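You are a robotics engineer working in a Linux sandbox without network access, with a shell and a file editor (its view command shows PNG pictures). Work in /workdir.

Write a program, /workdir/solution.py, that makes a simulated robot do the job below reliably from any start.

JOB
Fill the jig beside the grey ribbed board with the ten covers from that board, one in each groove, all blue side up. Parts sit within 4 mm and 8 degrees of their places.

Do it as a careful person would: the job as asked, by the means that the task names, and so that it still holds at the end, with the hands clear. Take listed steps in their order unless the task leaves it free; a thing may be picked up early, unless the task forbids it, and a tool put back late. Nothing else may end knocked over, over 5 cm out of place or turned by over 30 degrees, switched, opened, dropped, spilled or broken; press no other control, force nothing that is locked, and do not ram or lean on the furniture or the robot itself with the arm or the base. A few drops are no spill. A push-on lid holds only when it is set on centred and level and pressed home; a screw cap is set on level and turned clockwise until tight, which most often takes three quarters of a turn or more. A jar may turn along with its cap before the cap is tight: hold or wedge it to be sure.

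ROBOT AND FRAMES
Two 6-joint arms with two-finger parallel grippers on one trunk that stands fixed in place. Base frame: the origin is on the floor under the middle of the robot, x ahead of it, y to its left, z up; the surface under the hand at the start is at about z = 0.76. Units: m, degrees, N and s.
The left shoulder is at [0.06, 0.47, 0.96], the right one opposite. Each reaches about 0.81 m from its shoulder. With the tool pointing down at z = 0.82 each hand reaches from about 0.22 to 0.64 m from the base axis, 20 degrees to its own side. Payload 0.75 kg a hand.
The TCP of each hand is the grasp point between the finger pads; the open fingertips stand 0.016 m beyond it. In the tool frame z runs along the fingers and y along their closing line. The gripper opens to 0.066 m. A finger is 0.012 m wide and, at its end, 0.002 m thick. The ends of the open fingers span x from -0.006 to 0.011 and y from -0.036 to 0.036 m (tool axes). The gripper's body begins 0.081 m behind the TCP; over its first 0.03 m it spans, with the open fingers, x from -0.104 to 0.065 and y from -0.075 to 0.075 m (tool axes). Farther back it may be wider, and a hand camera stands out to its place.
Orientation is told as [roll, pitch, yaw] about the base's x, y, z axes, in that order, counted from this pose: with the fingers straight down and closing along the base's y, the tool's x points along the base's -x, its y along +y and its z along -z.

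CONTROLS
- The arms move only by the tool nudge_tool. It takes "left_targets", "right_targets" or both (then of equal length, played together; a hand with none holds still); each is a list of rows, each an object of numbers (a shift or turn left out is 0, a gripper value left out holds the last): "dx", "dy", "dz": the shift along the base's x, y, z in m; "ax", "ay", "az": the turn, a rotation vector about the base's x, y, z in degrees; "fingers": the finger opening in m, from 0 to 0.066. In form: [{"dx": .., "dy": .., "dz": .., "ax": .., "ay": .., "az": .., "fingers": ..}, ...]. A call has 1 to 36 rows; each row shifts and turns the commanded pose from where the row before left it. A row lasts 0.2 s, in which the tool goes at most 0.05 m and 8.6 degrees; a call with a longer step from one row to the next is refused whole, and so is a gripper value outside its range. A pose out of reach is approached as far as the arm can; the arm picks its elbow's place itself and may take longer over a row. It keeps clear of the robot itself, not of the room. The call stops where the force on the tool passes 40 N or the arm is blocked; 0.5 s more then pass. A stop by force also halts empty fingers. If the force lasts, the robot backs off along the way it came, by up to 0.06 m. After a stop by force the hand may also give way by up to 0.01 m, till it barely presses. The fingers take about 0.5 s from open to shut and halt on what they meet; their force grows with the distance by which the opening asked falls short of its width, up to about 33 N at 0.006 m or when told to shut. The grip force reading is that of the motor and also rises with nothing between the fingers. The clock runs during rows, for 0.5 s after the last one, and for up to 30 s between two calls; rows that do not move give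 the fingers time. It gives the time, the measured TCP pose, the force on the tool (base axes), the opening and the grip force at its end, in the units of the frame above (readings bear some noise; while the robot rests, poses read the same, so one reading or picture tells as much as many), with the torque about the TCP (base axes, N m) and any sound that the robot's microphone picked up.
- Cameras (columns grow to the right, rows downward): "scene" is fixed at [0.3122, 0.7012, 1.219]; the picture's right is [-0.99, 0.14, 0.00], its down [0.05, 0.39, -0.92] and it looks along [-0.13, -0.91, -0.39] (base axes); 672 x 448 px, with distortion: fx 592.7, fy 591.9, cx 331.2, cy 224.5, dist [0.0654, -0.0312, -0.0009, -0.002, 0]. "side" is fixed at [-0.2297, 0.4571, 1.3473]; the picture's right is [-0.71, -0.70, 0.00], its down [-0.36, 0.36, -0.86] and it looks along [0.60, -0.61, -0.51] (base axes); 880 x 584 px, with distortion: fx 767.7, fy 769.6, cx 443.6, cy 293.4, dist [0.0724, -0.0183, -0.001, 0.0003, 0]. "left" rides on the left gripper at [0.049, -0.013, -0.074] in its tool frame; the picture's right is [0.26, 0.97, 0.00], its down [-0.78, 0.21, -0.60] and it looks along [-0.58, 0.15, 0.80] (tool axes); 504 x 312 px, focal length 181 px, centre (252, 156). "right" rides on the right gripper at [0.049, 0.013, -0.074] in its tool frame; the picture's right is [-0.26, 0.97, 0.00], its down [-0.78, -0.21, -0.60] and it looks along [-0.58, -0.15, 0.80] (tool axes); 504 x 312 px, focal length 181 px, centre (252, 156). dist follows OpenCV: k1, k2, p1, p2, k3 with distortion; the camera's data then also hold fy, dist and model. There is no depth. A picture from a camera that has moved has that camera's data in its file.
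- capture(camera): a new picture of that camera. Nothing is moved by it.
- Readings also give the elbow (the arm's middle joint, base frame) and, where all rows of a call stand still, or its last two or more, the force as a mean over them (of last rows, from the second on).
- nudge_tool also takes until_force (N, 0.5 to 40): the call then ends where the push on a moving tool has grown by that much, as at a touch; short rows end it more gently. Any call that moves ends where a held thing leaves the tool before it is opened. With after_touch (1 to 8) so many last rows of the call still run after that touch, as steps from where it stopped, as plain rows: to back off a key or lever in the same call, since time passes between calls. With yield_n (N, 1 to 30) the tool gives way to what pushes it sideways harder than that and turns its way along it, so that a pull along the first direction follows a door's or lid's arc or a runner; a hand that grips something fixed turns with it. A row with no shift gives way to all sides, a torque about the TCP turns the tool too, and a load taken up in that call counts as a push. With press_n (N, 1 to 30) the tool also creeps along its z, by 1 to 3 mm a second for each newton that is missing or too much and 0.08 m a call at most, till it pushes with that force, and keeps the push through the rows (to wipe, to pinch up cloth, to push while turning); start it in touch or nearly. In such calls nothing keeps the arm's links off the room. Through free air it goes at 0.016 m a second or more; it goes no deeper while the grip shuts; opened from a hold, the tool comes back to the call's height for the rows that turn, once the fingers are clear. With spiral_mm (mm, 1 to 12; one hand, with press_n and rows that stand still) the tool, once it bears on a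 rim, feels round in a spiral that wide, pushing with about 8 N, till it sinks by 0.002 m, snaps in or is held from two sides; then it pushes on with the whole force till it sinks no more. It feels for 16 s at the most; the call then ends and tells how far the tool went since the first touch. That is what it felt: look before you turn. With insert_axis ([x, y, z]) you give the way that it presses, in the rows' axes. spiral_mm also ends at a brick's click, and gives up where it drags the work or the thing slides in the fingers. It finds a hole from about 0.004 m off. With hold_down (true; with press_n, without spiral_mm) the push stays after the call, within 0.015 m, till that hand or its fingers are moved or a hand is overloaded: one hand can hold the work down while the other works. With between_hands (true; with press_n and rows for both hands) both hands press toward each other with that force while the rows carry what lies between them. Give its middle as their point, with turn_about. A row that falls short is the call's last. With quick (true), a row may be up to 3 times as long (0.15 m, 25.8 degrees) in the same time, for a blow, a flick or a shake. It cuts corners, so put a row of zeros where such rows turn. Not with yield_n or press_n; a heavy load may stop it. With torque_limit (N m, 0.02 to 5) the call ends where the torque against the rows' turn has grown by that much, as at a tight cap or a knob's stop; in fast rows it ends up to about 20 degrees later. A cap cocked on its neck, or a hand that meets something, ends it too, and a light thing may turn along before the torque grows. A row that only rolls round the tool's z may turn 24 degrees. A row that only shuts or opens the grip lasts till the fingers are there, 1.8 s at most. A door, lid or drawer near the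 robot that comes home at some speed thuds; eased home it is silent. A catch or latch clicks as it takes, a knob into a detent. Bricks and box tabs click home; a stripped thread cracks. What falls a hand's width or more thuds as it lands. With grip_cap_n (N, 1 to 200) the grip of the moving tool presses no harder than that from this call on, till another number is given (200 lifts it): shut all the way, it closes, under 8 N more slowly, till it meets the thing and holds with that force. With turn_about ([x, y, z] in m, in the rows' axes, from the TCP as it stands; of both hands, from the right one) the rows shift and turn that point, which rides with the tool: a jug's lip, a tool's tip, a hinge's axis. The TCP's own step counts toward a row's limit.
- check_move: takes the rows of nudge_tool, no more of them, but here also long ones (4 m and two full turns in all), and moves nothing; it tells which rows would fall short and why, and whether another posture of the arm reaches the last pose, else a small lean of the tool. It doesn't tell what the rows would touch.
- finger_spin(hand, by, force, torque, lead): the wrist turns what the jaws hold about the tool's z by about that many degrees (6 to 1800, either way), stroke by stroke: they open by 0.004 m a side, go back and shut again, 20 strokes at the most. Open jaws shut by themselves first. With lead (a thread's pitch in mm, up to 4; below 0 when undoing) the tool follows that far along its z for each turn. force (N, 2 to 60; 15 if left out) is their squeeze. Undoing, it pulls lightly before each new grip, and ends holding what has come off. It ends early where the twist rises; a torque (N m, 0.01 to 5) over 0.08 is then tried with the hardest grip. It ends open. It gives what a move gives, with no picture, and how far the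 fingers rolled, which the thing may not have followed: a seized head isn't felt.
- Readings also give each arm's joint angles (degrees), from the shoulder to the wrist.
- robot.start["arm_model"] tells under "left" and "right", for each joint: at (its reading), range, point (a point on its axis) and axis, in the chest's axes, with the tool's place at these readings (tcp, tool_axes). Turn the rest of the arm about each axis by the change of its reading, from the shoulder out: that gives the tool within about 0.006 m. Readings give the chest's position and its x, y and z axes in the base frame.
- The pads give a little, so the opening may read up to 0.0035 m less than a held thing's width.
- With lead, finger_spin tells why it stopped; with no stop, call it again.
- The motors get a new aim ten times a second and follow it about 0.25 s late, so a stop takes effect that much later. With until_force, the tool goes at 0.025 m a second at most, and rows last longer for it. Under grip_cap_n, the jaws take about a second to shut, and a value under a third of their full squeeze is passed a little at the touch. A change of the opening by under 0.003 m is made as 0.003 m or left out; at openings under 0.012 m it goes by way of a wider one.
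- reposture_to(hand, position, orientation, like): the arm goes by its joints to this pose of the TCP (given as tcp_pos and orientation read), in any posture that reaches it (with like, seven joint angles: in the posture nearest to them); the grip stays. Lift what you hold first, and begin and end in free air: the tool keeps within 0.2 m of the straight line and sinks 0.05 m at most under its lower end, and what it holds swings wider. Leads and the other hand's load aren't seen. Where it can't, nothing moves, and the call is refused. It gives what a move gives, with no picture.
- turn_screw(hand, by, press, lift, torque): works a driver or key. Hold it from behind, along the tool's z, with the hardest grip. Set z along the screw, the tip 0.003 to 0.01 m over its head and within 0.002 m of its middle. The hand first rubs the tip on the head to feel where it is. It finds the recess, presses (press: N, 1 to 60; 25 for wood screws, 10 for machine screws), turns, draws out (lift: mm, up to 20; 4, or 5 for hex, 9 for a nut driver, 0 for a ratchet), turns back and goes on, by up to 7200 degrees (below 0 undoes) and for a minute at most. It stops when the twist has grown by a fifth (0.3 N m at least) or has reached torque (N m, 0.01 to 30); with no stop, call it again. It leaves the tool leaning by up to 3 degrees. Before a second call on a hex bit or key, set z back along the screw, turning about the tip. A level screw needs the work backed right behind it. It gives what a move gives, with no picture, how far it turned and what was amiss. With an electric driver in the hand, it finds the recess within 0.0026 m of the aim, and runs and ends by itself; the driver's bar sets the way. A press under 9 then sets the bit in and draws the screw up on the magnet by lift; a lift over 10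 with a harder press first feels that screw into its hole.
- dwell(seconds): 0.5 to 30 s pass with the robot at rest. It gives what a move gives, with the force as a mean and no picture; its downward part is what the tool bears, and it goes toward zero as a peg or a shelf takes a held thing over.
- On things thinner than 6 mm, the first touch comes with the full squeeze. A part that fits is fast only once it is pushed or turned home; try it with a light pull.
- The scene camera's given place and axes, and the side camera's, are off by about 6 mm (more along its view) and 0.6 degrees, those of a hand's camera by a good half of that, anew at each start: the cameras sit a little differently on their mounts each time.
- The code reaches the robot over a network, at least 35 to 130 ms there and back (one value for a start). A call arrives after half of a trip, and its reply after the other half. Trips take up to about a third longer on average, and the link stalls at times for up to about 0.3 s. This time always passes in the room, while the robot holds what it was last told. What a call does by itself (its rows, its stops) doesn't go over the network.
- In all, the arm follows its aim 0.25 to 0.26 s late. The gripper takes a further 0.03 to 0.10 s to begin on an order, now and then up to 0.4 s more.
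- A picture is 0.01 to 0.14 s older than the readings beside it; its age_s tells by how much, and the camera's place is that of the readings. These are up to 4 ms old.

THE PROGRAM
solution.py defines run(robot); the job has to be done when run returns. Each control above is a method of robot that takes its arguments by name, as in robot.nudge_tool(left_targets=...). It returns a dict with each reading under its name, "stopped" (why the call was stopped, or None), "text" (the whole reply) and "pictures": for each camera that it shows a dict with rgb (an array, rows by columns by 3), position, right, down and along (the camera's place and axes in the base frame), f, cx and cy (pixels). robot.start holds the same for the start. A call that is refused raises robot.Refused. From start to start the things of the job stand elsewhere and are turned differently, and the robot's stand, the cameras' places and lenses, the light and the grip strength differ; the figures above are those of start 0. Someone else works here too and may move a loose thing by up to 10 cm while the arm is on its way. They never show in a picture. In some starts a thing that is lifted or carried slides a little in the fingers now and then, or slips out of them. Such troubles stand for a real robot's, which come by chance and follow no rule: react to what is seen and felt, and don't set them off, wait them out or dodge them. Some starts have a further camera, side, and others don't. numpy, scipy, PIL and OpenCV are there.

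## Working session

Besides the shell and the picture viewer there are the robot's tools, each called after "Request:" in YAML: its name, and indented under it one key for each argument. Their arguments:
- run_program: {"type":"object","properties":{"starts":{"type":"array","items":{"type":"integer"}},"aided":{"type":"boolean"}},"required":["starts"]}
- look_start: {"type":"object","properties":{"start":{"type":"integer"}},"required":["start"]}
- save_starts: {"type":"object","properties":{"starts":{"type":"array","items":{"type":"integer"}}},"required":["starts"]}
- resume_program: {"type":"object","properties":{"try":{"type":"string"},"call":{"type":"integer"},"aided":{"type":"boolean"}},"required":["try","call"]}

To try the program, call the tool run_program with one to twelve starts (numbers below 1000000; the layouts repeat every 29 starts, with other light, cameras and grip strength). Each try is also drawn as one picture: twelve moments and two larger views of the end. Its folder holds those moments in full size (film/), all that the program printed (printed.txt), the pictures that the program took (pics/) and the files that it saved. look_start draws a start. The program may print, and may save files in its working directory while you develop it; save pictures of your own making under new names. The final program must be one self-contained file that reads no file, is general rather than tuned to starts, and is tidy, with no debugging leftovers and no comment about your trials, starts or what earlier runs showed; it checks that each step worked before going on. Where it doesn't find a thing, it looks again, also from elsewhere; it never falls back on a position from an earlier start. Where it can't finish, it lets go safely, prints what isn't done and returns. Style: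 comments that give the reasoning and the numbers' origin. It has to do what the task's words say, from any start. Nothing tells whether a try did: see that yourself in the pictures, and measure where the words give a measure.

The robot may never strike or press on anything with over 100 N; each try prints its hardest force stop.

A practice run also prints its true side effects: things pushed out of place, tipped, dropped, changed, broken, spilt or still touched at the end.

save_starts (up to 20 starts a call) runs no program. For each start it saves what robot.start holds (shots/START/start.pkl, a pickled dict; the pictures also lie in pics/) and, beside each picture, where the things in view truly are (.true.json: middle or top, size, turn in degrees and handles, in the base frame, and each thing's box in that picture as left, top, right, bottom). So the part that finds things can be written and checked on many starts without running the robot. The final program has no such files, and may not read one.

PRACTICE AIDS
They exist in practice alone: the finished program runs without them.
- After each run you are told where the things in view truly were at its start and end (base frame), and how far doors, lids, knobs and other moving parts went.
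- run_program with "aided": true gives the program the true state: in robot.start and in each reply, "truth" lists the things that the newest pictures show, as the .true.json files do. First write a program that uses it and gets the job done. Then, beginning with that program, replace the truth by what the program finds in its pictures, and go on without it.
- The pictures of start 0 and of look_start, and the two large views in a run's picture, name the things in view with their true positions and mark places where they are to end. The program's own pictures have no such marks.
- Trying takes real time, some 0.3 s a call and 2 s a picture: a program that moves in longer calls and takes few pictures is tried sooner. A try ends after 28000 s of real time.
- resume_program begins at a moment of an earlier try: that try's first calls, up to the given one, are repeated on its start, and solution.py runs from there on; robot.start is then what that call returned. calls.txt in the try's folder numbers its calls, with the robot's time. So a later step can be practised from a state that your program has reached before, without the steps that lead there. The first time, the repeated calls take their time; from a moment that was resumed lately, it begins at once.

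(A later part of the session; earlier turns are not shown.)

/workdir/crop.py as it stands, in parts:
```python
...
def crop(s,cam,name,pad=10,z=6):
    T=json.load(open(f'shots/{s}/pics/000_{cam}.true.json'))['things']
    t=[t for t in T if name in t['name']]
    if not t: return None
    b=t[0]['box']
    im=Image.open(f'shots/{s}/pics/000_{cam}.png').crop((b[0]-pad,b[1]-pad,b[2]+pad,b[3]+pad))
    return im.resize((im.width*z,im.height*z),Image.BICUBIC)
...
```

View /workdir/v/jigs.png

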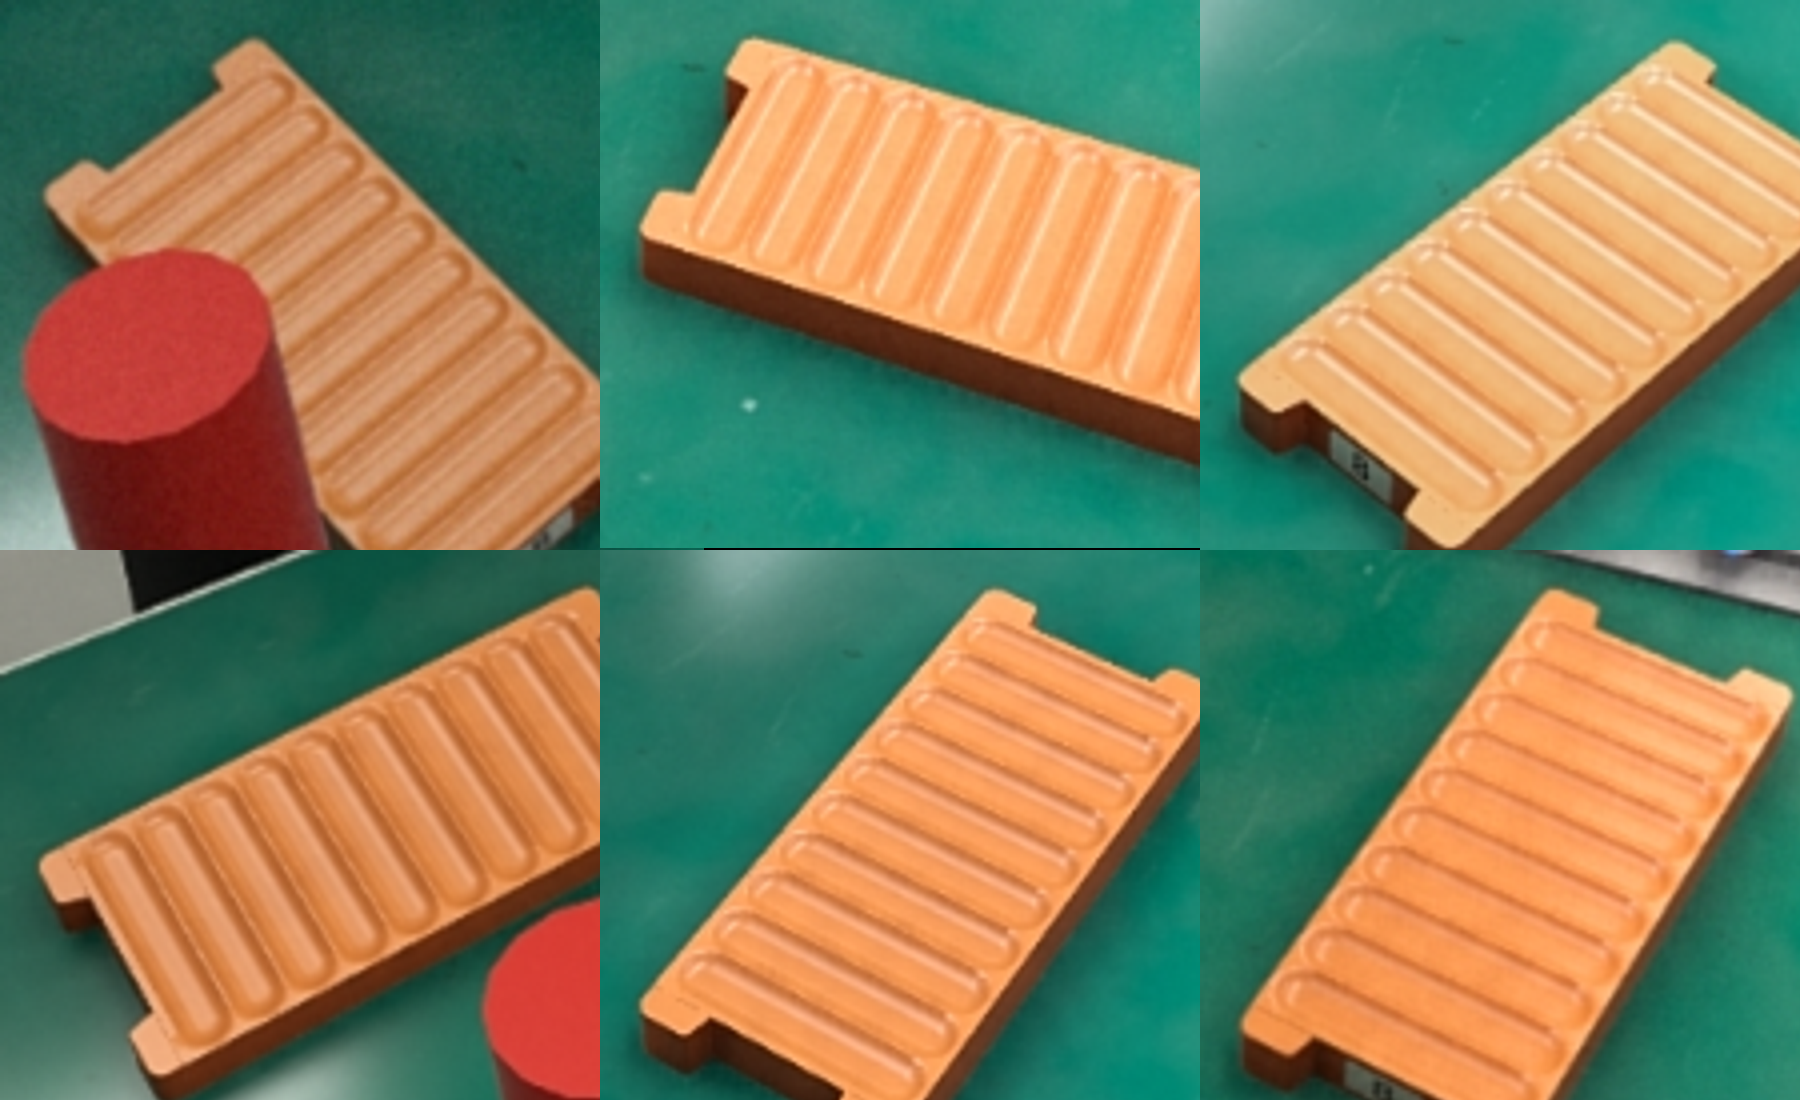

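View /workdir/v/board.png

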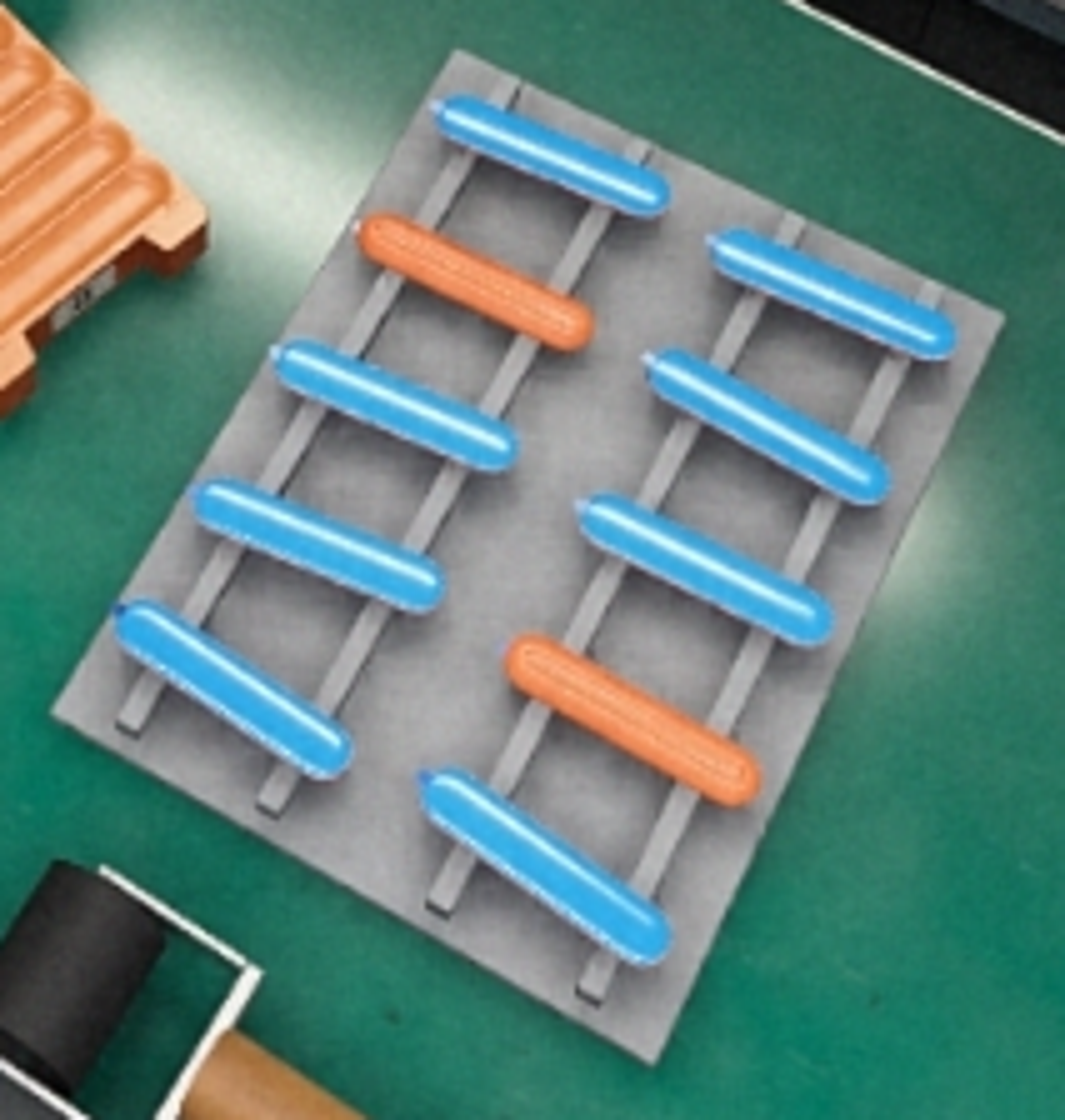

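```bash
cd /workdir; cat > c2.py <<'E'
import json,numpy as np
from PIL import Image
L=[]
for s in range(40):
    for cam in ['scene','side']:
        T=json.load(open(f'shots/{s}/pics/000_{cam}.true.json'))['things']
        P=[t for t in T if t['name']=='plastic cover']
        if P:
            b=P[0]['box'];L.append((np.hypot(b[2]-b[0],b[3]-b[1]),s,cam,b,len(P),P[0]['centre'],P[0]['foot_top_z']))
L.sort(reverse=True)
for l in L[:12]:print(l)
W=Image.new('RGB',(1800,1200))
for i,(_,s,cam,b,n,_,_) in enumerate(L[:6]):
    cx,cy=(b[0]+b[2])//2,(b[1]+b[3])//2
    im=Image.open(f'shots/{s}/pics/000_{cam}.png').crop((cx-100,cy-100,cx+100,cy+100)).resize((600,600),Image.BICUBIC)
    W.paste(im,((i%3)*600,(i//3)*600))
W.save('v/filled.png')
E
python3 c2.py; cat shots/1/pics/000_side.true.json | python3 -c "
import json,sys
for t in json.load(sys.stdin)['things']: print(t)"
```

```text
{'name': 'grooved jig number eight', 'centre': [0.404, -0.209, 0.768], 'size': [0.072, 0.168, 0.016], 'yaw': 165.0, 'tilt': 0, 'foot_top_z': [0.76, 0.776], 'box': [320, 307, 448, 432]}
{'name': 'moulded cover', 'centre': [0.329, 0.017, 0.773], 'size': [0.062, 0.013, 0.005], 'yaw': -84.0, 'tilt': 0, 'foot_top_z': [0.771, 0.776], 'box': [547, 393, 598, 420]}
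{'name': 'moulded cover', 'centre': [0.332, -0.057, 0.773], 'size': [0.062, 0.013, 0.005], 'yaw': -83.0, 'tilt': 0, 'foot_top_z': [0.771, 0.776], 'box': [492, 366, 540, 390]}
{'name': 'moulded cover', 'centre': [0.368, 0.02, 0.773], 'size': [0.062, 0.013, 0.005], 'yaw': -90.0, 'tilt': 0, 'foot_top_z': [0.771, 0.776], 'box': [534, 417, 584, 449]}
{'name': 'moulded cover', 'centre': [0.371, -0.057, 0.773], 'size': [0.062, 0.013, 0.005], 'yaw': -86.0, 'tilt': 180, 'foot_top_z': [0.771, 0.776], 'box': [476, 390, 524, 417]}
{'name': 'moulded cover', 'centre': [0.407, 0.023, 0.773], 'size': [0.062, 0.013, 0.005], 'yaw': -86.0, 'tilt': 0, 'foot_top_z': [0.771, 0.776], 'box': [521, 445, 573, 477]}
{'name': 'moulded cover', 'centre': [0.41, -0.056, 0.773], 'size': [0.062, 0.013, 0.005], 'yaw': -82.0, 'tilt': 0, 'foot_top_z': [0.771, 0.776], 'box': [460, 414, 510, 442]}
{'name': 'moulded cover', 'centre': [0.446, 0.025, 0.773], 'size': [0.062, 0.013, 0.005], 'yaw': -88.0, 'tilt': 180, 'foot_top_z': [0.771, 0.776], 'box': [505, 474, 558, 508]}
{'name': 'moulded cover', 'centre': [0.449, -0.054, 0.773], 'size': [0.062, 0.013, 0.005], 'yaw': -81.0, 'tilt': 0, 'foot_top_z': [0.771, 0.776], 'box': [444, 443, 495, 469]}
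{'name': 'moulded cover', 'centre': [0.485, 0.024, 0.773], 'size': [0.062, 0.013, 0.005], 'yaw': -94.0, 'tilt': 0, 'foot_top_z': [0.771, 0.776], 'box': [489, 500, 540, 541]}
{'name': 'moulded cover', 'centre': [0.488, -0.053, 0.773], 'size': [0.062, 0.013, 0.005], 'yaw': -92.0, 'tilt': 0, 'foot_top_z': [0.771, 0.776], 'box': [428, 467, 477, 504]}
{'name': 'ribbed board', 'centre': [0.408, -0.016, 0.765], 'size': [0.15, 0.2, 0.011], 'yaw': -87.0, 'tilt': 0, 'foot_top_z': [0.76, 0.771], 'box': [416, 357, 609, 561]}
{'name': 'press lever', 'centre': [0.659, -0.27, 1.078], 'handles': [[0.635, -0.27, 1.167]], 'moves': 'turns', 'axis': [0.0, -1.0, 0.0], 'pivot': [0.7, -0.27, 0.925], 'now': -0.0, 'shut_open': [0.0, 80.0], 'box': [-1, 214, 125, 508]}
{'name': 'hand roller', 'centre': [0.56, 0.012, 0.772], 'size': [0.135, 0.046, 0.024], 'yaw': -90.0, 'tilt': 0, 'foot_top_z': [0.76, 0.785], 'box': [402, 520, 504, 588]}
{'name': 'roller wheel', 'centre': [0.56, -0.05, 0.775], 'moves': 'turns', 'axis': [1.0, 0.0, 0.0], 'pivot': [0.56, -0.05, 0.775], 'now': 0.4, 'shut_open': [0.0, 360.0], 'box': [397, 519, 440, 567]}
{'name': 'press ram', 'centre': [0.67, -0.23, 0.875], 'moves': 'slides', 'axis': [0.0, 0.0, -1.0], 'now': 0.0, 'shut_open': [0.0, 0.028], 'box': [115, 432, 272, 592]}Traceback (most recent call last):
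  File "/workdir/c2.py", line 9, in <module>
    b=P[0]['box'];L.append((np.hypot(b[2]-b[0],b[3]-b[1]),s,cam,b,len(P),P[0]['centre'],P[0]['foot_top_z']))
      ~~~~^^^^^^^
KeyError: 'box'
```

View /workdir/v/filled.png

```text
The path /workdir/v/filled.png does not exist. Please provide a valid path.
```

```bash
cd /workdir; sed -i "s/if t\['name'\]=='plastic cover'\]/if t['name']=='plastic cover' and 'box' in t]/" c2.py; python3 c2.py; grep -ho '{"name": "plastic cover"[^}]*}' shots/*/pics/*.true.json | sort | uniq | head -40
```

```text
(np.float64(78.56844150166147), 30, 'side', [15, 505, 73, 558], 1, [0.548, 0.23, 0.776], [0.773, 0.778])
(np.float64(74.88658090739622), 6, 'side', [22, 452, 84, 494], 1, [0.498, 0.28, 0.776], [0.773, 0.778])
(np.float64(68.8839603971781), 0, 'side', [44, 433, 105, 465], 1, [0.498, 0.28, 0.776], [0.773, 0.778])
(np.float64(61.29437168288782), 34, 'side', [786, 445, 840, 474], 2, [0.498, 0.28, 0.776], [0.773, 0.778])
(np.float64(60.92618484691127), 12, 'side', [76, 390, 132, 414], 3, [0.548, 0.38, 0.776], [0.773, 0.778])
(np.float64(54.78138369920935), 3, 'scene', [8, 332, 59, 352], 1, [0.498, 0.28, 0.776], [0.773, 0.778])
(np.float64(40.0), 2, 'side', [40, 459, 72, 483], 1, [0.498, 0.28, 0.776], [0.773, 0.778])
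(np.float64(38.8329756778952), 8, 'side', [421, 167, 453, 189], 3, [0.498, 0.23, 0.776], [0.773, 0.778])
(np.float64(38.18376618407357), 21, 'side', [509, 137, 536, 164], 1, [0.498, 0.28, 0.776], [0.773, 0.778])
(np.float64(37.73592452822641), 37, 'side', [432, 191, 464, 211], 2, [0.498, 0.23, 0.776], [0.773, 0.778])
(np.float64(36.87817782917155), 29, 'side', [498, 183, 526, 207], 1, [0.498, 0.28, 0.776], [0.773, 0.778])
(np.float64(31.78049716414141), 7, 'side', [700, 188, 713, 217], 3, [0.498, 0.28, 0.776], [0.773, 0.778])
{"name": "plastic cover", "centre": [0.498, 0.23, 0.776], "size": [0.062, 0.013, 0.005], "yaw": -90.0, "tilt": 0, "foot_top_z": [0.773, 0.778], "box": [267, 144, 292, 153]}
{"name": "plastic cover", "centre": [0.498, 0.23, 0.776], "size": [0.062, 0.013, 0.005], "yaw": -90.0, "tilt": 0, "foot_top_z": [0.773, 0.778], "box": [274, 138, 302, 149]}
{"name": "plastic cover", "centre": [0.498, 0.23, 0.776], "size": [0.062, 0.013, 0.005], "yaw": -90.0, "tilt": 0, "foot_top_z": [0.773, 0.778], "box": [277, 135, 310, 147]}
{"name": "plastic cover", "centre": [0.498, 0.23, 0.776], "size": [0.062, 0.013, 0.005], "yaw": -90.0, "tilt": 0, "foot_top_z": [0.773, 0.778], "box": [421, 167, 453, 189]}
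{"name": "plastic cover", "centre": [0.498, 0.23, 0.776], "size": [0.062, 0.013, 0.005], "yaw": -90.0, "tilt": 0, "foot_top_z": [0.773, 0.778], "box": [432, 191, 464, 211]}
{"name": "plastic cover", "centre": [0.498, 0.23, 0.776], "size": [0.062, 0.013, 0.005], "yaw": -90.0, "tilt": 0, "foot_top_z": [0.773, 0.778], "box": [488, 33, 504, 45]}
{"name": "plastic cover", "centre": [0.498, 0.23, 0.776], "size": [0.062, 0.013, 0.005], "yaw": -90.0, "tilt": 0, "foot_top_z": [0.773, 0.778], "box": [535, 221, 551, 236]}
{"name": "plastic cover", "centre": [0.498, 0.23, 0.776], "size": [0.062, 0.013, 0.005], "yaw": -90.0, "tilt": 0, "foot_top_z": [0.773, 0.778], "box": [555, 252, 573, 268]}
{"name": "plastic cover", "centre": [0.498, 0.23, 0.776], "size": [0.062, 0.013, 0.005], "yaw": -90.0, "tilt": 0, "foot_top_z": [0.773, 0.778]}
{"name": "plastic cover", "centre": [0.498, 0.28, 0.776], "size": [0.062, 0.013, 0.005], "yaw": -90.0, "tilt": 0, "foot_top_z": [0.773, 0.778], "box": [173, 414, 188, 425]}
{"name": "plastic cover", "centre": [0.498, 0.28, 0.776], "size": [0.062, 0.013, 0.005], "yaw": -90.0, "tilt": 0, "foot_top_z": [0.773, 0.778], "box": [22, 452, 84, 494]}
{"name": "plastic cover", "centre": [0.498, 0.28, 0.776], "size": [0.062, 0.013, 0.005], "yaw": -90.0, "tilt": 0, "foot_top_z": [0.773, 0.778], "box": [262, 159, 288, 166]}
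{"name": "plastic cover", "centre": [0.498, 0.28, 0.776], "size": [0.062, 0.013, 0.005], "yaw": -90.0, "tilt": 0, "foot_top_z": [0.773, 0.778], "box": [274, 126, 302, 134]}
{"name": "plastic cover", "centre": [0.498, 0.28, 0.776], "size": [0.062, 0.013, 0.005], "yaw": -90.0, "tilt": 0, "foot_top_z": [0.773, 0.778], "box": [275, 147, 306, 159]}
{"name": "plastic cover", "centre": [0.498, 0.28, 0.776], "size": [0.062, 0.013, 0.005], "yaw": -90.0, "tilt": 0, "foot_top_z": [0.773, 0.778], "box": [278, 144, 309, 156]}
{"name": "plastic cover", "centre": [0.498, 0.28, 0.776], "size": [0.062, 0.013, 0.005], "yaw": -90.0, "tilt": 0, "foot_top_z": [0.773, 0.778], "box": [279, 165, 303, 174]}
{"name": "plastic cover", "centre": [0.498, 0.28, 0.776], "size": [0.062, 0.013, 0.005], "yaw": -90.0, "tilt": 0, "foot_top_z": [0.773, 0.778], "box": [280, 152, 307, 161]}
{"name": "plastic cover", "centre": [0.498, 0.28, 0.776], "size": [0.062, 0.013, 0.005], "yaw": -90.0, "tilt": 0, "foot_top_z": [0.773, 0.778], "box": [283, 163, 308, 171]}
{"name": "plastic cover", "centre": [0.498, 0.28, 0.776], "size": [0.062, 0.013, 0.005], "yaw": -90.0, "tilt": 0, "foot_top_z": [0.773, 0.778], "box": [284, 159, 308, 168]}
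{"name": "plastic cover", "centre": [0.498, 0.28, 0.776], "size": [0.062, 0.013, 0.005], "yaw": -90.0, "tilt": 0, "foot_top_z": [0.773, 0.778], "box": [285, 157, 311, 166]}
{"name": "plastic cover", "centre": [0.498, 0.28, 0.776], "size": [0.062, 0.013, 0.005], "yaw": -90.0, "tilt": 0, "foot_top_z": [0.773, 0.778], "box": [292, 143, 302, 150]}
{"name": "plastic cover", "centre": [0.498, 0.28, 0.776], "size": [0.062, 0.013, 0.005], "yaw": -90.0, "tilt": 0, "foot_top_z": [0.773, 0.778], "box": [292, 162, 308, 170]}
{"name": "plastic cover", "centre": [0.498, 0.28, 0.776], "size": [0.062, 0.013, 0.005], "yaw": -90.0, "tilt": 0, "foot_top_z": [0.773, 0.778], "box": [295, 150, 306, 158]}
{"name": "plastic cover", "centre": [0.498, 0.28, 0.776], "size": [0.062, 0.013, 0.005], "yaw": -90.0, "tilt": 0, "foot_top_z": [0.773, 0.778], "box": [295, 167, 321, 176]}
{"name": "plastic cover", "centre": [0.498, 0.28, 0.776], "size": [0.062, 0.013, 0.005], "yaw": -90.0, "tilt": 0, "foot_top_z": [0.773, 0.778], "box": [296, 151, 305, 158]}
{"name": "plastic cover", "centre": [0.498, 0.28, 0.776], "size": [0.062, 0.013, 0.005], "yaw": -90.0, "tilt": 0, "foot_top_z": [0.773, 0.778], "box": [302, 167, 314, 173]}
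{"name": "plastic cover", "centre": [0.498, 0.28, 0.776], "size": [0.062, 0.013, 0.005], "yaw": -90.0, "tilt": 0, "foot_top_z": [0.773, 0.778], "box": [40, 459, 72, 483]}
{"name": "plastic cover", "centre": [0.498, 0.28, 0.776], "size": [0.062, 0.013, 0.005], "yaw": -90.0, "tilt": 0, "foot_top_z": [0.773, 0.778], "box": [44, 433, 105, 465]}
{"name": "plastic cover", "centre": [0.498, 0.28, 0.776], "size": [0.062, 0.013, 0.005], "yaw": -90.0, "tilt": 0, "foot_top_z": [0.773, 0.778], "box": [456, 215, 468, 228]}
{"name": "plastic cover", "centre": [0.498, 0.28, 0.776], "size": [0.062, 0.013, 0.005], "yaw": -90.0, "tilt": 0, "foot_top_z": [0.773, 0.778], "box": [458, 99, 484, 106]}
{"name": "plastic cover", "centre": [0.498, 0.28, 0.776], "size": [0.062, 0.013, 0.005], "yaw": -90.0, "tilt": 0, "foot_top_z": [0.773, 0.778], "box": [461, 104, 496, 115]}
{"name": "plastic cover", "centre": [0.498, 0.28, 0.776], "size": [0.062, 0.013, 0.005], "yaw": -90.0, "tilt": 0, "foot_top_z": [0.773, 0.778], "box": [465, 266, 476, 277]}
{"name": "plastic cover", "centre": [0.498, 0.28, 0.776], "size": [0.062, 0.013, 0.005], "yaw": -90.0, "tilt": 0, "foot_top_z": [0.773, 0.778], "box": [465, 78, 504, 94]}
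{"name": "plastic cover", "centre": [0.498, 0.28, 0.776], "size": [0.062, 0.013, 0.005], "yaw": -90.0, "tilt": 0, "foot_top_z": [0.773, 0.778], "box": [470, 88, 504, 100]}
{"name": "plastic cover", "centre": [0.498, 0.28, 0.776], "size": [0.062, 0.013, 0.005], "yaw": -90.0, "tilt": 0, "foot_top_z": [0.773, 0.778], "box": [471, 83, 504, 97]}
{"name": "plastic cover", "centre": [0.498, 0.28, 0.776], "size": [0.062, 0.013, 0.005], "yaw": -90.0, "tilt": 0, "foot_top_z": [0.773, 0.778], "box": [473, 257, 485, 268]}
{"name": "plastic cover", "centre": [0.498, 0.28, 0.776], "size": [0.062, 0.013, 0.005], "yaw": -90.0, "tilt": 0, "foot_top_z": [0.773, 0.778], "box": [473, 87, 504, 99]}
{"name": "plastic cover", "centre": [0.498, 0.28, 0.776], "size": [0.062, 0.013, 0.005], "yaw": -90.0, "tilt": 0, "foot_top_z": [0.773, 0.778], "box": [486, 85, 504, 95]}
{"name": "plastic cover", "centre": [0.498, 0.28, 0.776], "size": [0.062, 0.013, 0.005], "yaw": -90.0, "tilt": 0, "foot_top_z": [0.773, 0.778], "box": [492, 90, 504, 99]}
{"name": "plastic cover", "centre": [0.498, 0.28, 0.776], "size": [0.062, 0.013, 0.005], "yaw": -90.0, "tilt": 0, "foot_top_z": [0.773, 0.778], "box": [496, 92, 504, 100]}
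```

View /workdir/v/filled.png

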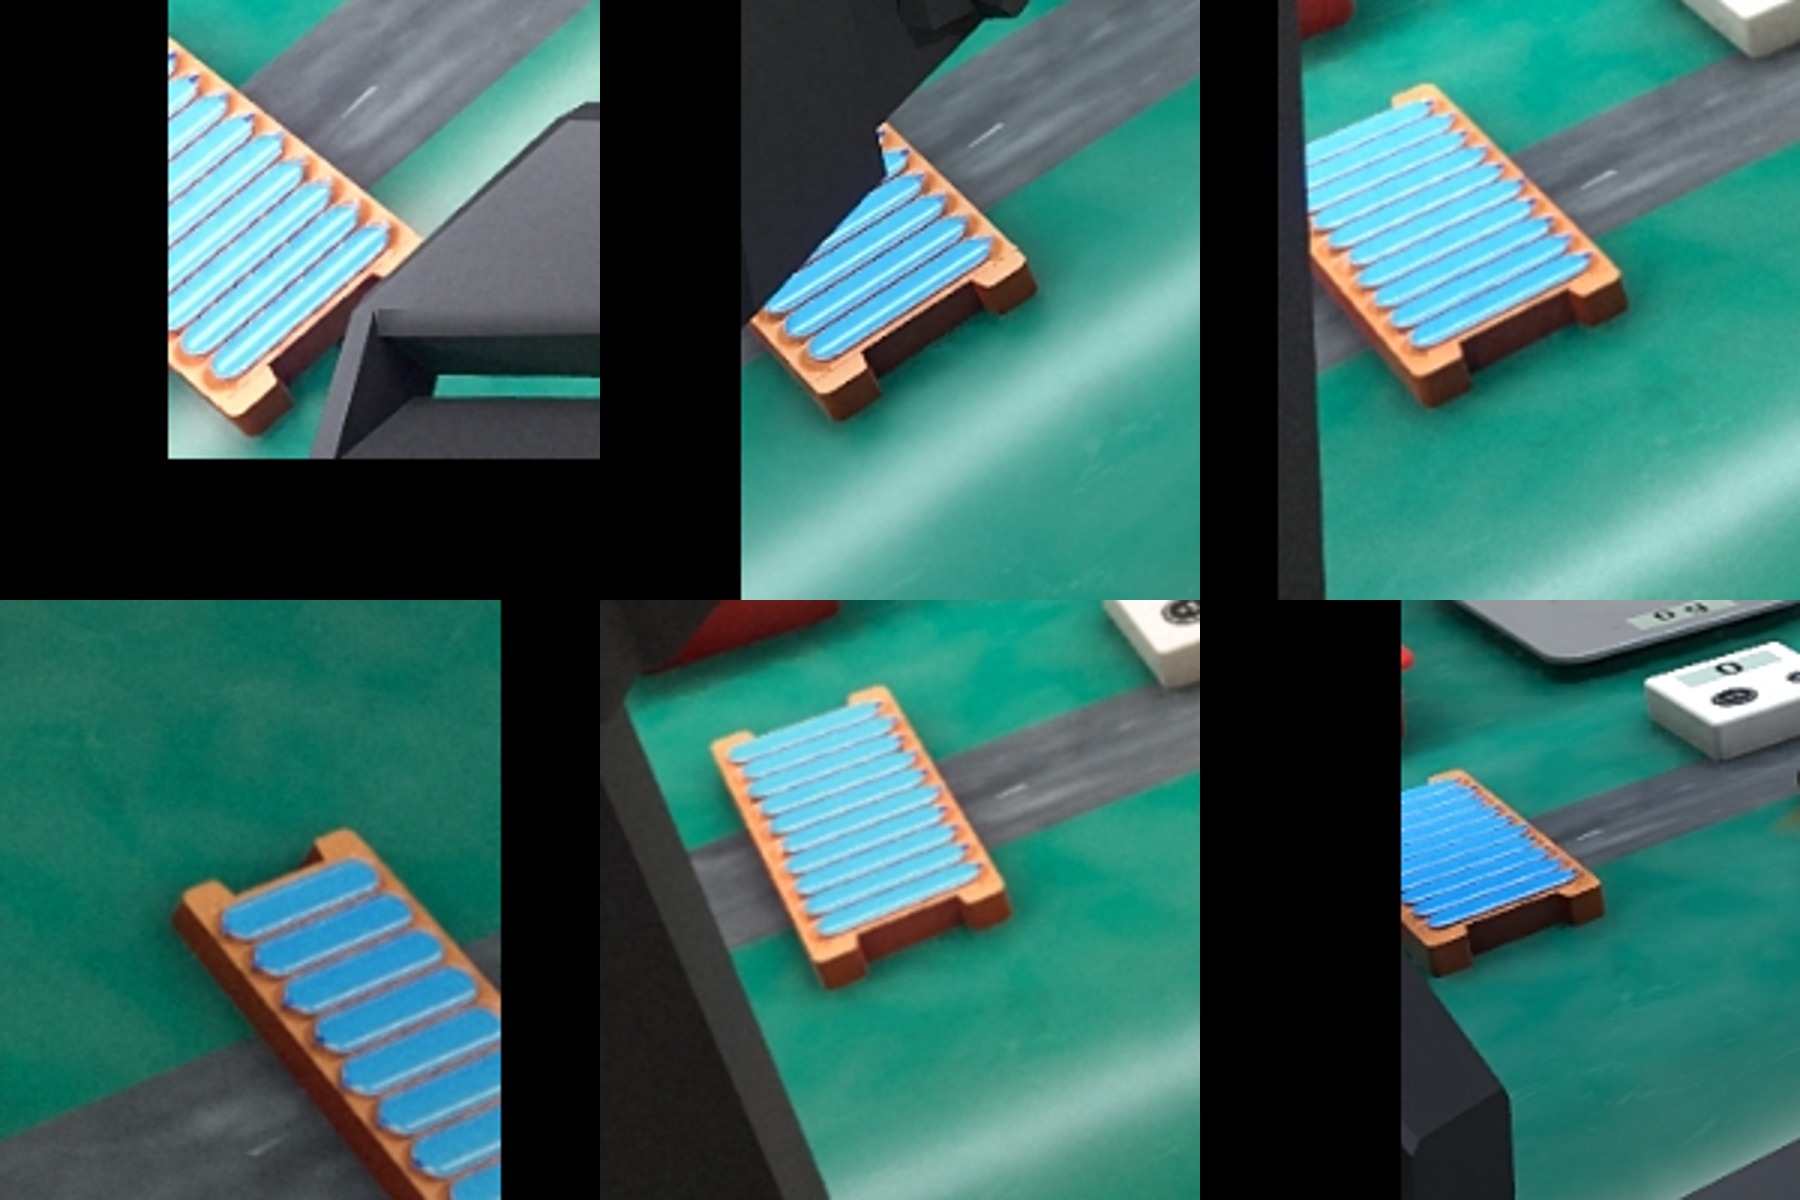

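```bash
cd /workdir; cat > base.py <<'E'
import numpy as np, pickle, time
from scipy.spatial.transform import Rotation as Rot
R0=np.diag([-1.,1,-1])
def ori(o): return Rot.from_euler('xyz',o,degrees=True).as_matrix()@R0
def down(yaw,lean=0): return Rot.from_euler('z',yaw,degrees=True).as_matrix()@Rot.from_euler('y',lean,degrees=True).as_matrix()@R0
LOG=[]
class Arm:
    def __init__(s,robot,side):
        s.r=robot;s.side=side;s.read(robot.start);s.cp=s.p.copy();s.cR=s.R.copy()
    def read(s,d):
        s.d=d;s.p=np.array(d[s.side+'_tcp_pos']);s.R=ori(d[s.side+'_orientation']);s.q=np.array(d[s.side+'_joint angles']);s.w=d[s.side+'_width'];s.f=np.array(d[s.side+'_wrist_force'])
    def go(s,p=None,R=None,w=None,step=0.03,rest=0,tag='',**kw):
        p=s.cp if p is None else np.array(p,float);R=s.cR if R is None else R
        dp=p-s.cp;rv=Rot.from_matrix(R@s.cR.T).as_rotvec(degrees=True)
        n=int(max(1,np.ceil(np.linalg.norm(dp)/step),np.ceil(np.linalg.norm(rv)/8)))
        row=dict(zip(['dx','dy','dz','ax','ay','az'],map(float,np.r_[dp,rv]/n)))
        if w is not None: row['fingers']=w
        d=s.r.nudge_tool(**{s.side+'_targets':[row]*n+[{'dx':0.}]*rest},**kw)
        s.cp=p.copy();s.cR=R;s.read(d)
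        e=Rot.from_matrix(s.R@s.cR.T).as_rotvec(degrees=True)
        print(tag,s.side,'t',d['t'],'cmd',np.round(p*1e3,1),'err',np.round((s.p-p)*1e3,1),np.round(e,1),'F',s.f,'w',s.w,d[s.side+'_gripper_force'],'q',s.q,d['stopped'],list(d.get('pictures',{})))
        return d
    def pic(s,cam=None,tag=''):
        d=s.r.capture(camera=cam or s.side);LOG.append((tag,cam or s.side,d,s.d));return d
def dump():
    pickle.dump(LOG,open('log.pkl','wb'))
E
cat > e1.py <<'E'
def run(robot):
    T=robot.start['truth']
    print(type(T)); T=T['things'] if isinstance(T,dict) else T
    jig=[t for t in T if 'jig' in t['name']][0]
    a=Arm(robot,'right')
    c=np.array(jig['centre'])
    d=a.go(tag='null');print(d['text']);print(d.keys())
    R=down(jig['yaw']-180 if jig['yaw']>90 else jig['yaw'])
    a.go([c[0],c[1],0.90],R)
    d=a.pic();print(d['text']);print(d.keys())
    for w in [0.066,0.04,0.02,0.012,0.0]:
        a.go([c[0],c[1],0.825],w=w,rest=3);a.pic(tag=f'w{w}')
    a.pic('side');a.pic('scene')
    for ax in range(3):
        for sg in [1]*8+[-1]*16+[1]*8:
            p=a.cp.copy();p[ax]+=sg*0.001;a.go(p,tag=f'ax{ax}')
    a.go(rest=5);a.go(rest=10)
    dump()
E
cat base.py e1.py > solution.py
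```

```text
(no output)
```

Request:
run_program:
  starts: [0]
  aided: true

```text
start 0: the program ran to its end; ended at 97 s after 113 calls; force stops 0; side effects: none; picture: runs/004_start0/film.png
truly, at the start (base frame, m): grooved jig number eight middle [0.349, -0.108, 0.768], turned 84.0 degrees; moulded cover middle [0.268, 0.124, 0.773], turned -97.0 degrees; moulded cover middle [0.254, 0.051, 0.773], turned -96.0 degrees; moulded cover middle [0.307, 0.117, 0.773], turned -103.0 degrees; moulded cover middle [0.292, 0.042, 0.773], turned -100.0 degrees; moulded cover middle [0.345, 0.112, 0.773], turned -99.0 degrees; moulded cover middle [0.33, 0.034, 0.773], turned -96.0 degrees; moulded cover middle [0.383, 0.104, 0.773], turned -102.0 degrees; moulded cover middle [0.368, 0.027, 0.773], turned -94.0 degrees; moulded cover middle [0.421, 0.094, 0.773], turned -107.0 degrees; moulded cover middle [0.406, 0.019, 0.773], turned -106.0 degrees; ribbed board middle [0.338, 0.073, 0.765], turned -101.0 degrees; press lever middle [0.609, -0.22, 1.078], turned to -0.0 degrees (shut 0.0, open 80.0); hand roller middle [0.51, 0.063, 0.772], turned -90.0 degrees; roller wheel middle [0.51, 0.0, 0.775], turned to 0.4 degrees (shut 0.0, open 360.0); plastic cover middle [0.498, 0.28, 0.776], turned -90.0 degrees
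truly, at the end (base frame, m): grooved jig number eight middle [0.349, -0.108, 0.768], turned 84.0 degrees; moulded cover middle [0.268, 0.124, 0.773], turned -97.0 degrees; moulded cover middle [0.254, 0.051, 0.773], turned -96.0 degrees; moulded cover middle [0.307, 0.117, 0.773], turned -103.0 degrees; moulded cover middle [0.292, 0.042, 0.773], turned -100.0 degrees; moulded cover middle [0.345, 0.112, 0.773], turned -99.0 degrees; moulded cover middle [0.33, 0.034, 0.773], turned -96.0 degrees; moulded cover middle [0.383, 0.104, 0.773], turned -102.0 degrees; moulded cover middle [0.368, 0.027, 0.773], turned -94.0 degrees; moulded cover middle [0.421, 0.094, 0.773], turned -107.0 degrees; moulded cover middle [0.406, 0.019, 0.773], turned -106.0 degrees; ribbed board middle [0.338, 0.073, 0.765], turned -101.0 degrees; roller wheel middle [0.51, 0.0, 0.775], turned to 0.4 degrees (shut 0.0, open 360.0); hand roller middle [0.51, 0.063, 0.772], turned -90.0 degrees; press ram middle [0.62, -0.18, 0.875], slid to 0.0 (shut 0.0, open 0.028); clear key middle [0.61, 0.078, 0.786], slid to -0.0 (shut 0.0, open 0.002)
truly, parts that move: press lever turns from 0 (shut) to 80 (open) degrees: -0 at the start, -0 to -0 on the way, -0 at the end; roller wheel turns from 0 (shut) to 360 (open) degrees: 0.4 at the start, 0.4 to 0.4 on the way, 0.4 at the end; press ram slides from 0 (shut) to 28 (open) mm: 0 at the start, 0 to 0 on the way, 0 at the end; clear key slides from 0 (shut) to 2 (open) mm: -0 at the start, -0 to -0 on the way, -0 at the end
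.7 -0.3  0.3] w 0.0 25.5 q [ 50.9  31.9   0.   90.5   1.1  58.8 -33.7] None []
ax2 right t 82.3 cmd [ 349. -108.  821.] err [-1.7 -3.8  1.5] [-0.1  1.3 -0. ] F [-0.9 -0.9  1.9] w 0.0 25.9 q [ 50.9  32.    0.   90.5   1.1  58.5 -33.7] None []
ax2 right t 83.2 cmd [ 349. -108.  820.] err [-1.7 -3.8  2.4] [-0.1  1.3 -0. ] F [-1.8 -1.6  1.9] w 0.0 25.9 q [ 50.9  32.    0.   90.5   1.1  58.5 -33.7] None []
ax2 right t 84.0 cmd [ 349. -108.  819.] err [-1.1 -2.8  3.1] [0.1 1.1 0. ] F [0.8 0.6 1.2] w 0.0 25.9 q [ 50.9  32.    0.   90.5   1.1  58.2 -33.7] None []
ax2 right t 84.8 cmd [ 349. -108.  818.] err [-1.2 -2.9  3.9] [0.1 1.1 0. ] F [-0.5 -0.7  2.4] w 0.0 25.6 q [ 50.9  32.    0.   90.5   1.1  58.1 -33.7] None []
ax2 right t 85.6 cmd [ 349. -108.  817.] err [-0.9 -2.7  4.7] [0.2 1.1 0. ] F [-0.5 -0.4  1.7] w 0.0 26.2 q [ 50.9  32.    0.   90.5   1.1  58.  -33.7] None []
ax2 right t 86.5 cmd [ 349. -108.  818.] err [-1.  -2.7  3.5] [0.2 1.1 0. ] F [-0.2 -0.7  3.2] w 0.0 25.7 q [ 50.9  32.    0.   90.5   1.1  58.  -33.7] None []
ax2 right t 87.3 cmd [ 349. -108.  819.] err [-1.  -2.8  2.4] [0.2 1.1 0. ] F [-0.9 -1.2  1.2] w 0.0 25.6 q [ 50.9  32.1   0.   90.5   1.1  58.  -33.7] None []
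ax2 right t 88.1 cmd [ 349. -108.  820.] err [-1.3 -3.1  1.3] [ 0.   1.2 -0. ] F [-1.9 -0.7  0.2] w 0.0 25.7 q [ 50.9  32.1   0.   90.6   1.1  58.1 -33.7] None []
ax2 right t 88.9 cmd [ 349. -108.  821.] err [-1.5 -3.1  0. ] [ 0.   1.2 -0. ] F [-0.2  0.   0. ] w 0.0 25.8 q [ 50.9  32.1   0.   90.6   1.1  58.2 -33.7] None []
ax2 right t 89.7 cmd [ 349. -108.  822.] err [-1.9 -3.6 -1. ] [-0.2  1.3 -0. ] F [-0.8 -1.4  0.4] w 0.0 25.8 q [ 50.9  32.1   0.   90.6   1.1  58.4 -33.7] None []
ax2 right t 90.5 cmd [ 349. -108.  823.] err [-2.2 -4.1 -2. ] [-0.3  1.4 -0. ] F [-0.3 -1.2 -0.4] w 0.0 25.5 q [ 50.9  32.1   0.   90.6   1.1  58.5 -33.7] None []
ax2 right t 91.3 cmd [ 349. -108.  824.] err [-2.4 -4.4 -3. ] [-0.4  1.4 -0. ] F [ 0.   0.5 -0.3] w 0.0 26.1 q [ 50.9  32.1   0.   90.5   1.1  58.6 -33.7] None []
ax2 right t 92.2 cmd [ 349. -108.  825.] err [-2.9 -4.9 -3.8] [-0.4  1.7 -0. ] F [-0.5 -1.4 -0.2] w 0.0 25.9 q [ 50.9  32.1   0.   90.5   1.1  58.8 -33.7] None []
 right t 94.0 cmd [ 349. -108.  825.] err [-2.9 -4.8 -3.7] [-0.4  1.7 -0. ] F [-0.9 -1.4 -0.9] w 0.0 25.9 q [ 50.9  32.1   0.   90.5   1.1  58.8 -33.7] None []
 right t 96.8 cmd [ 349. -108.  825.] err [-2.8 -4.6 -3.4] [-0.4  1.7 -0. ] F [-0.8 -0.8 -0.3] w 0.0 25.8 q [ 50.9  32.1   0.   90.5   1.1  58.9 -33.7] None []
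```

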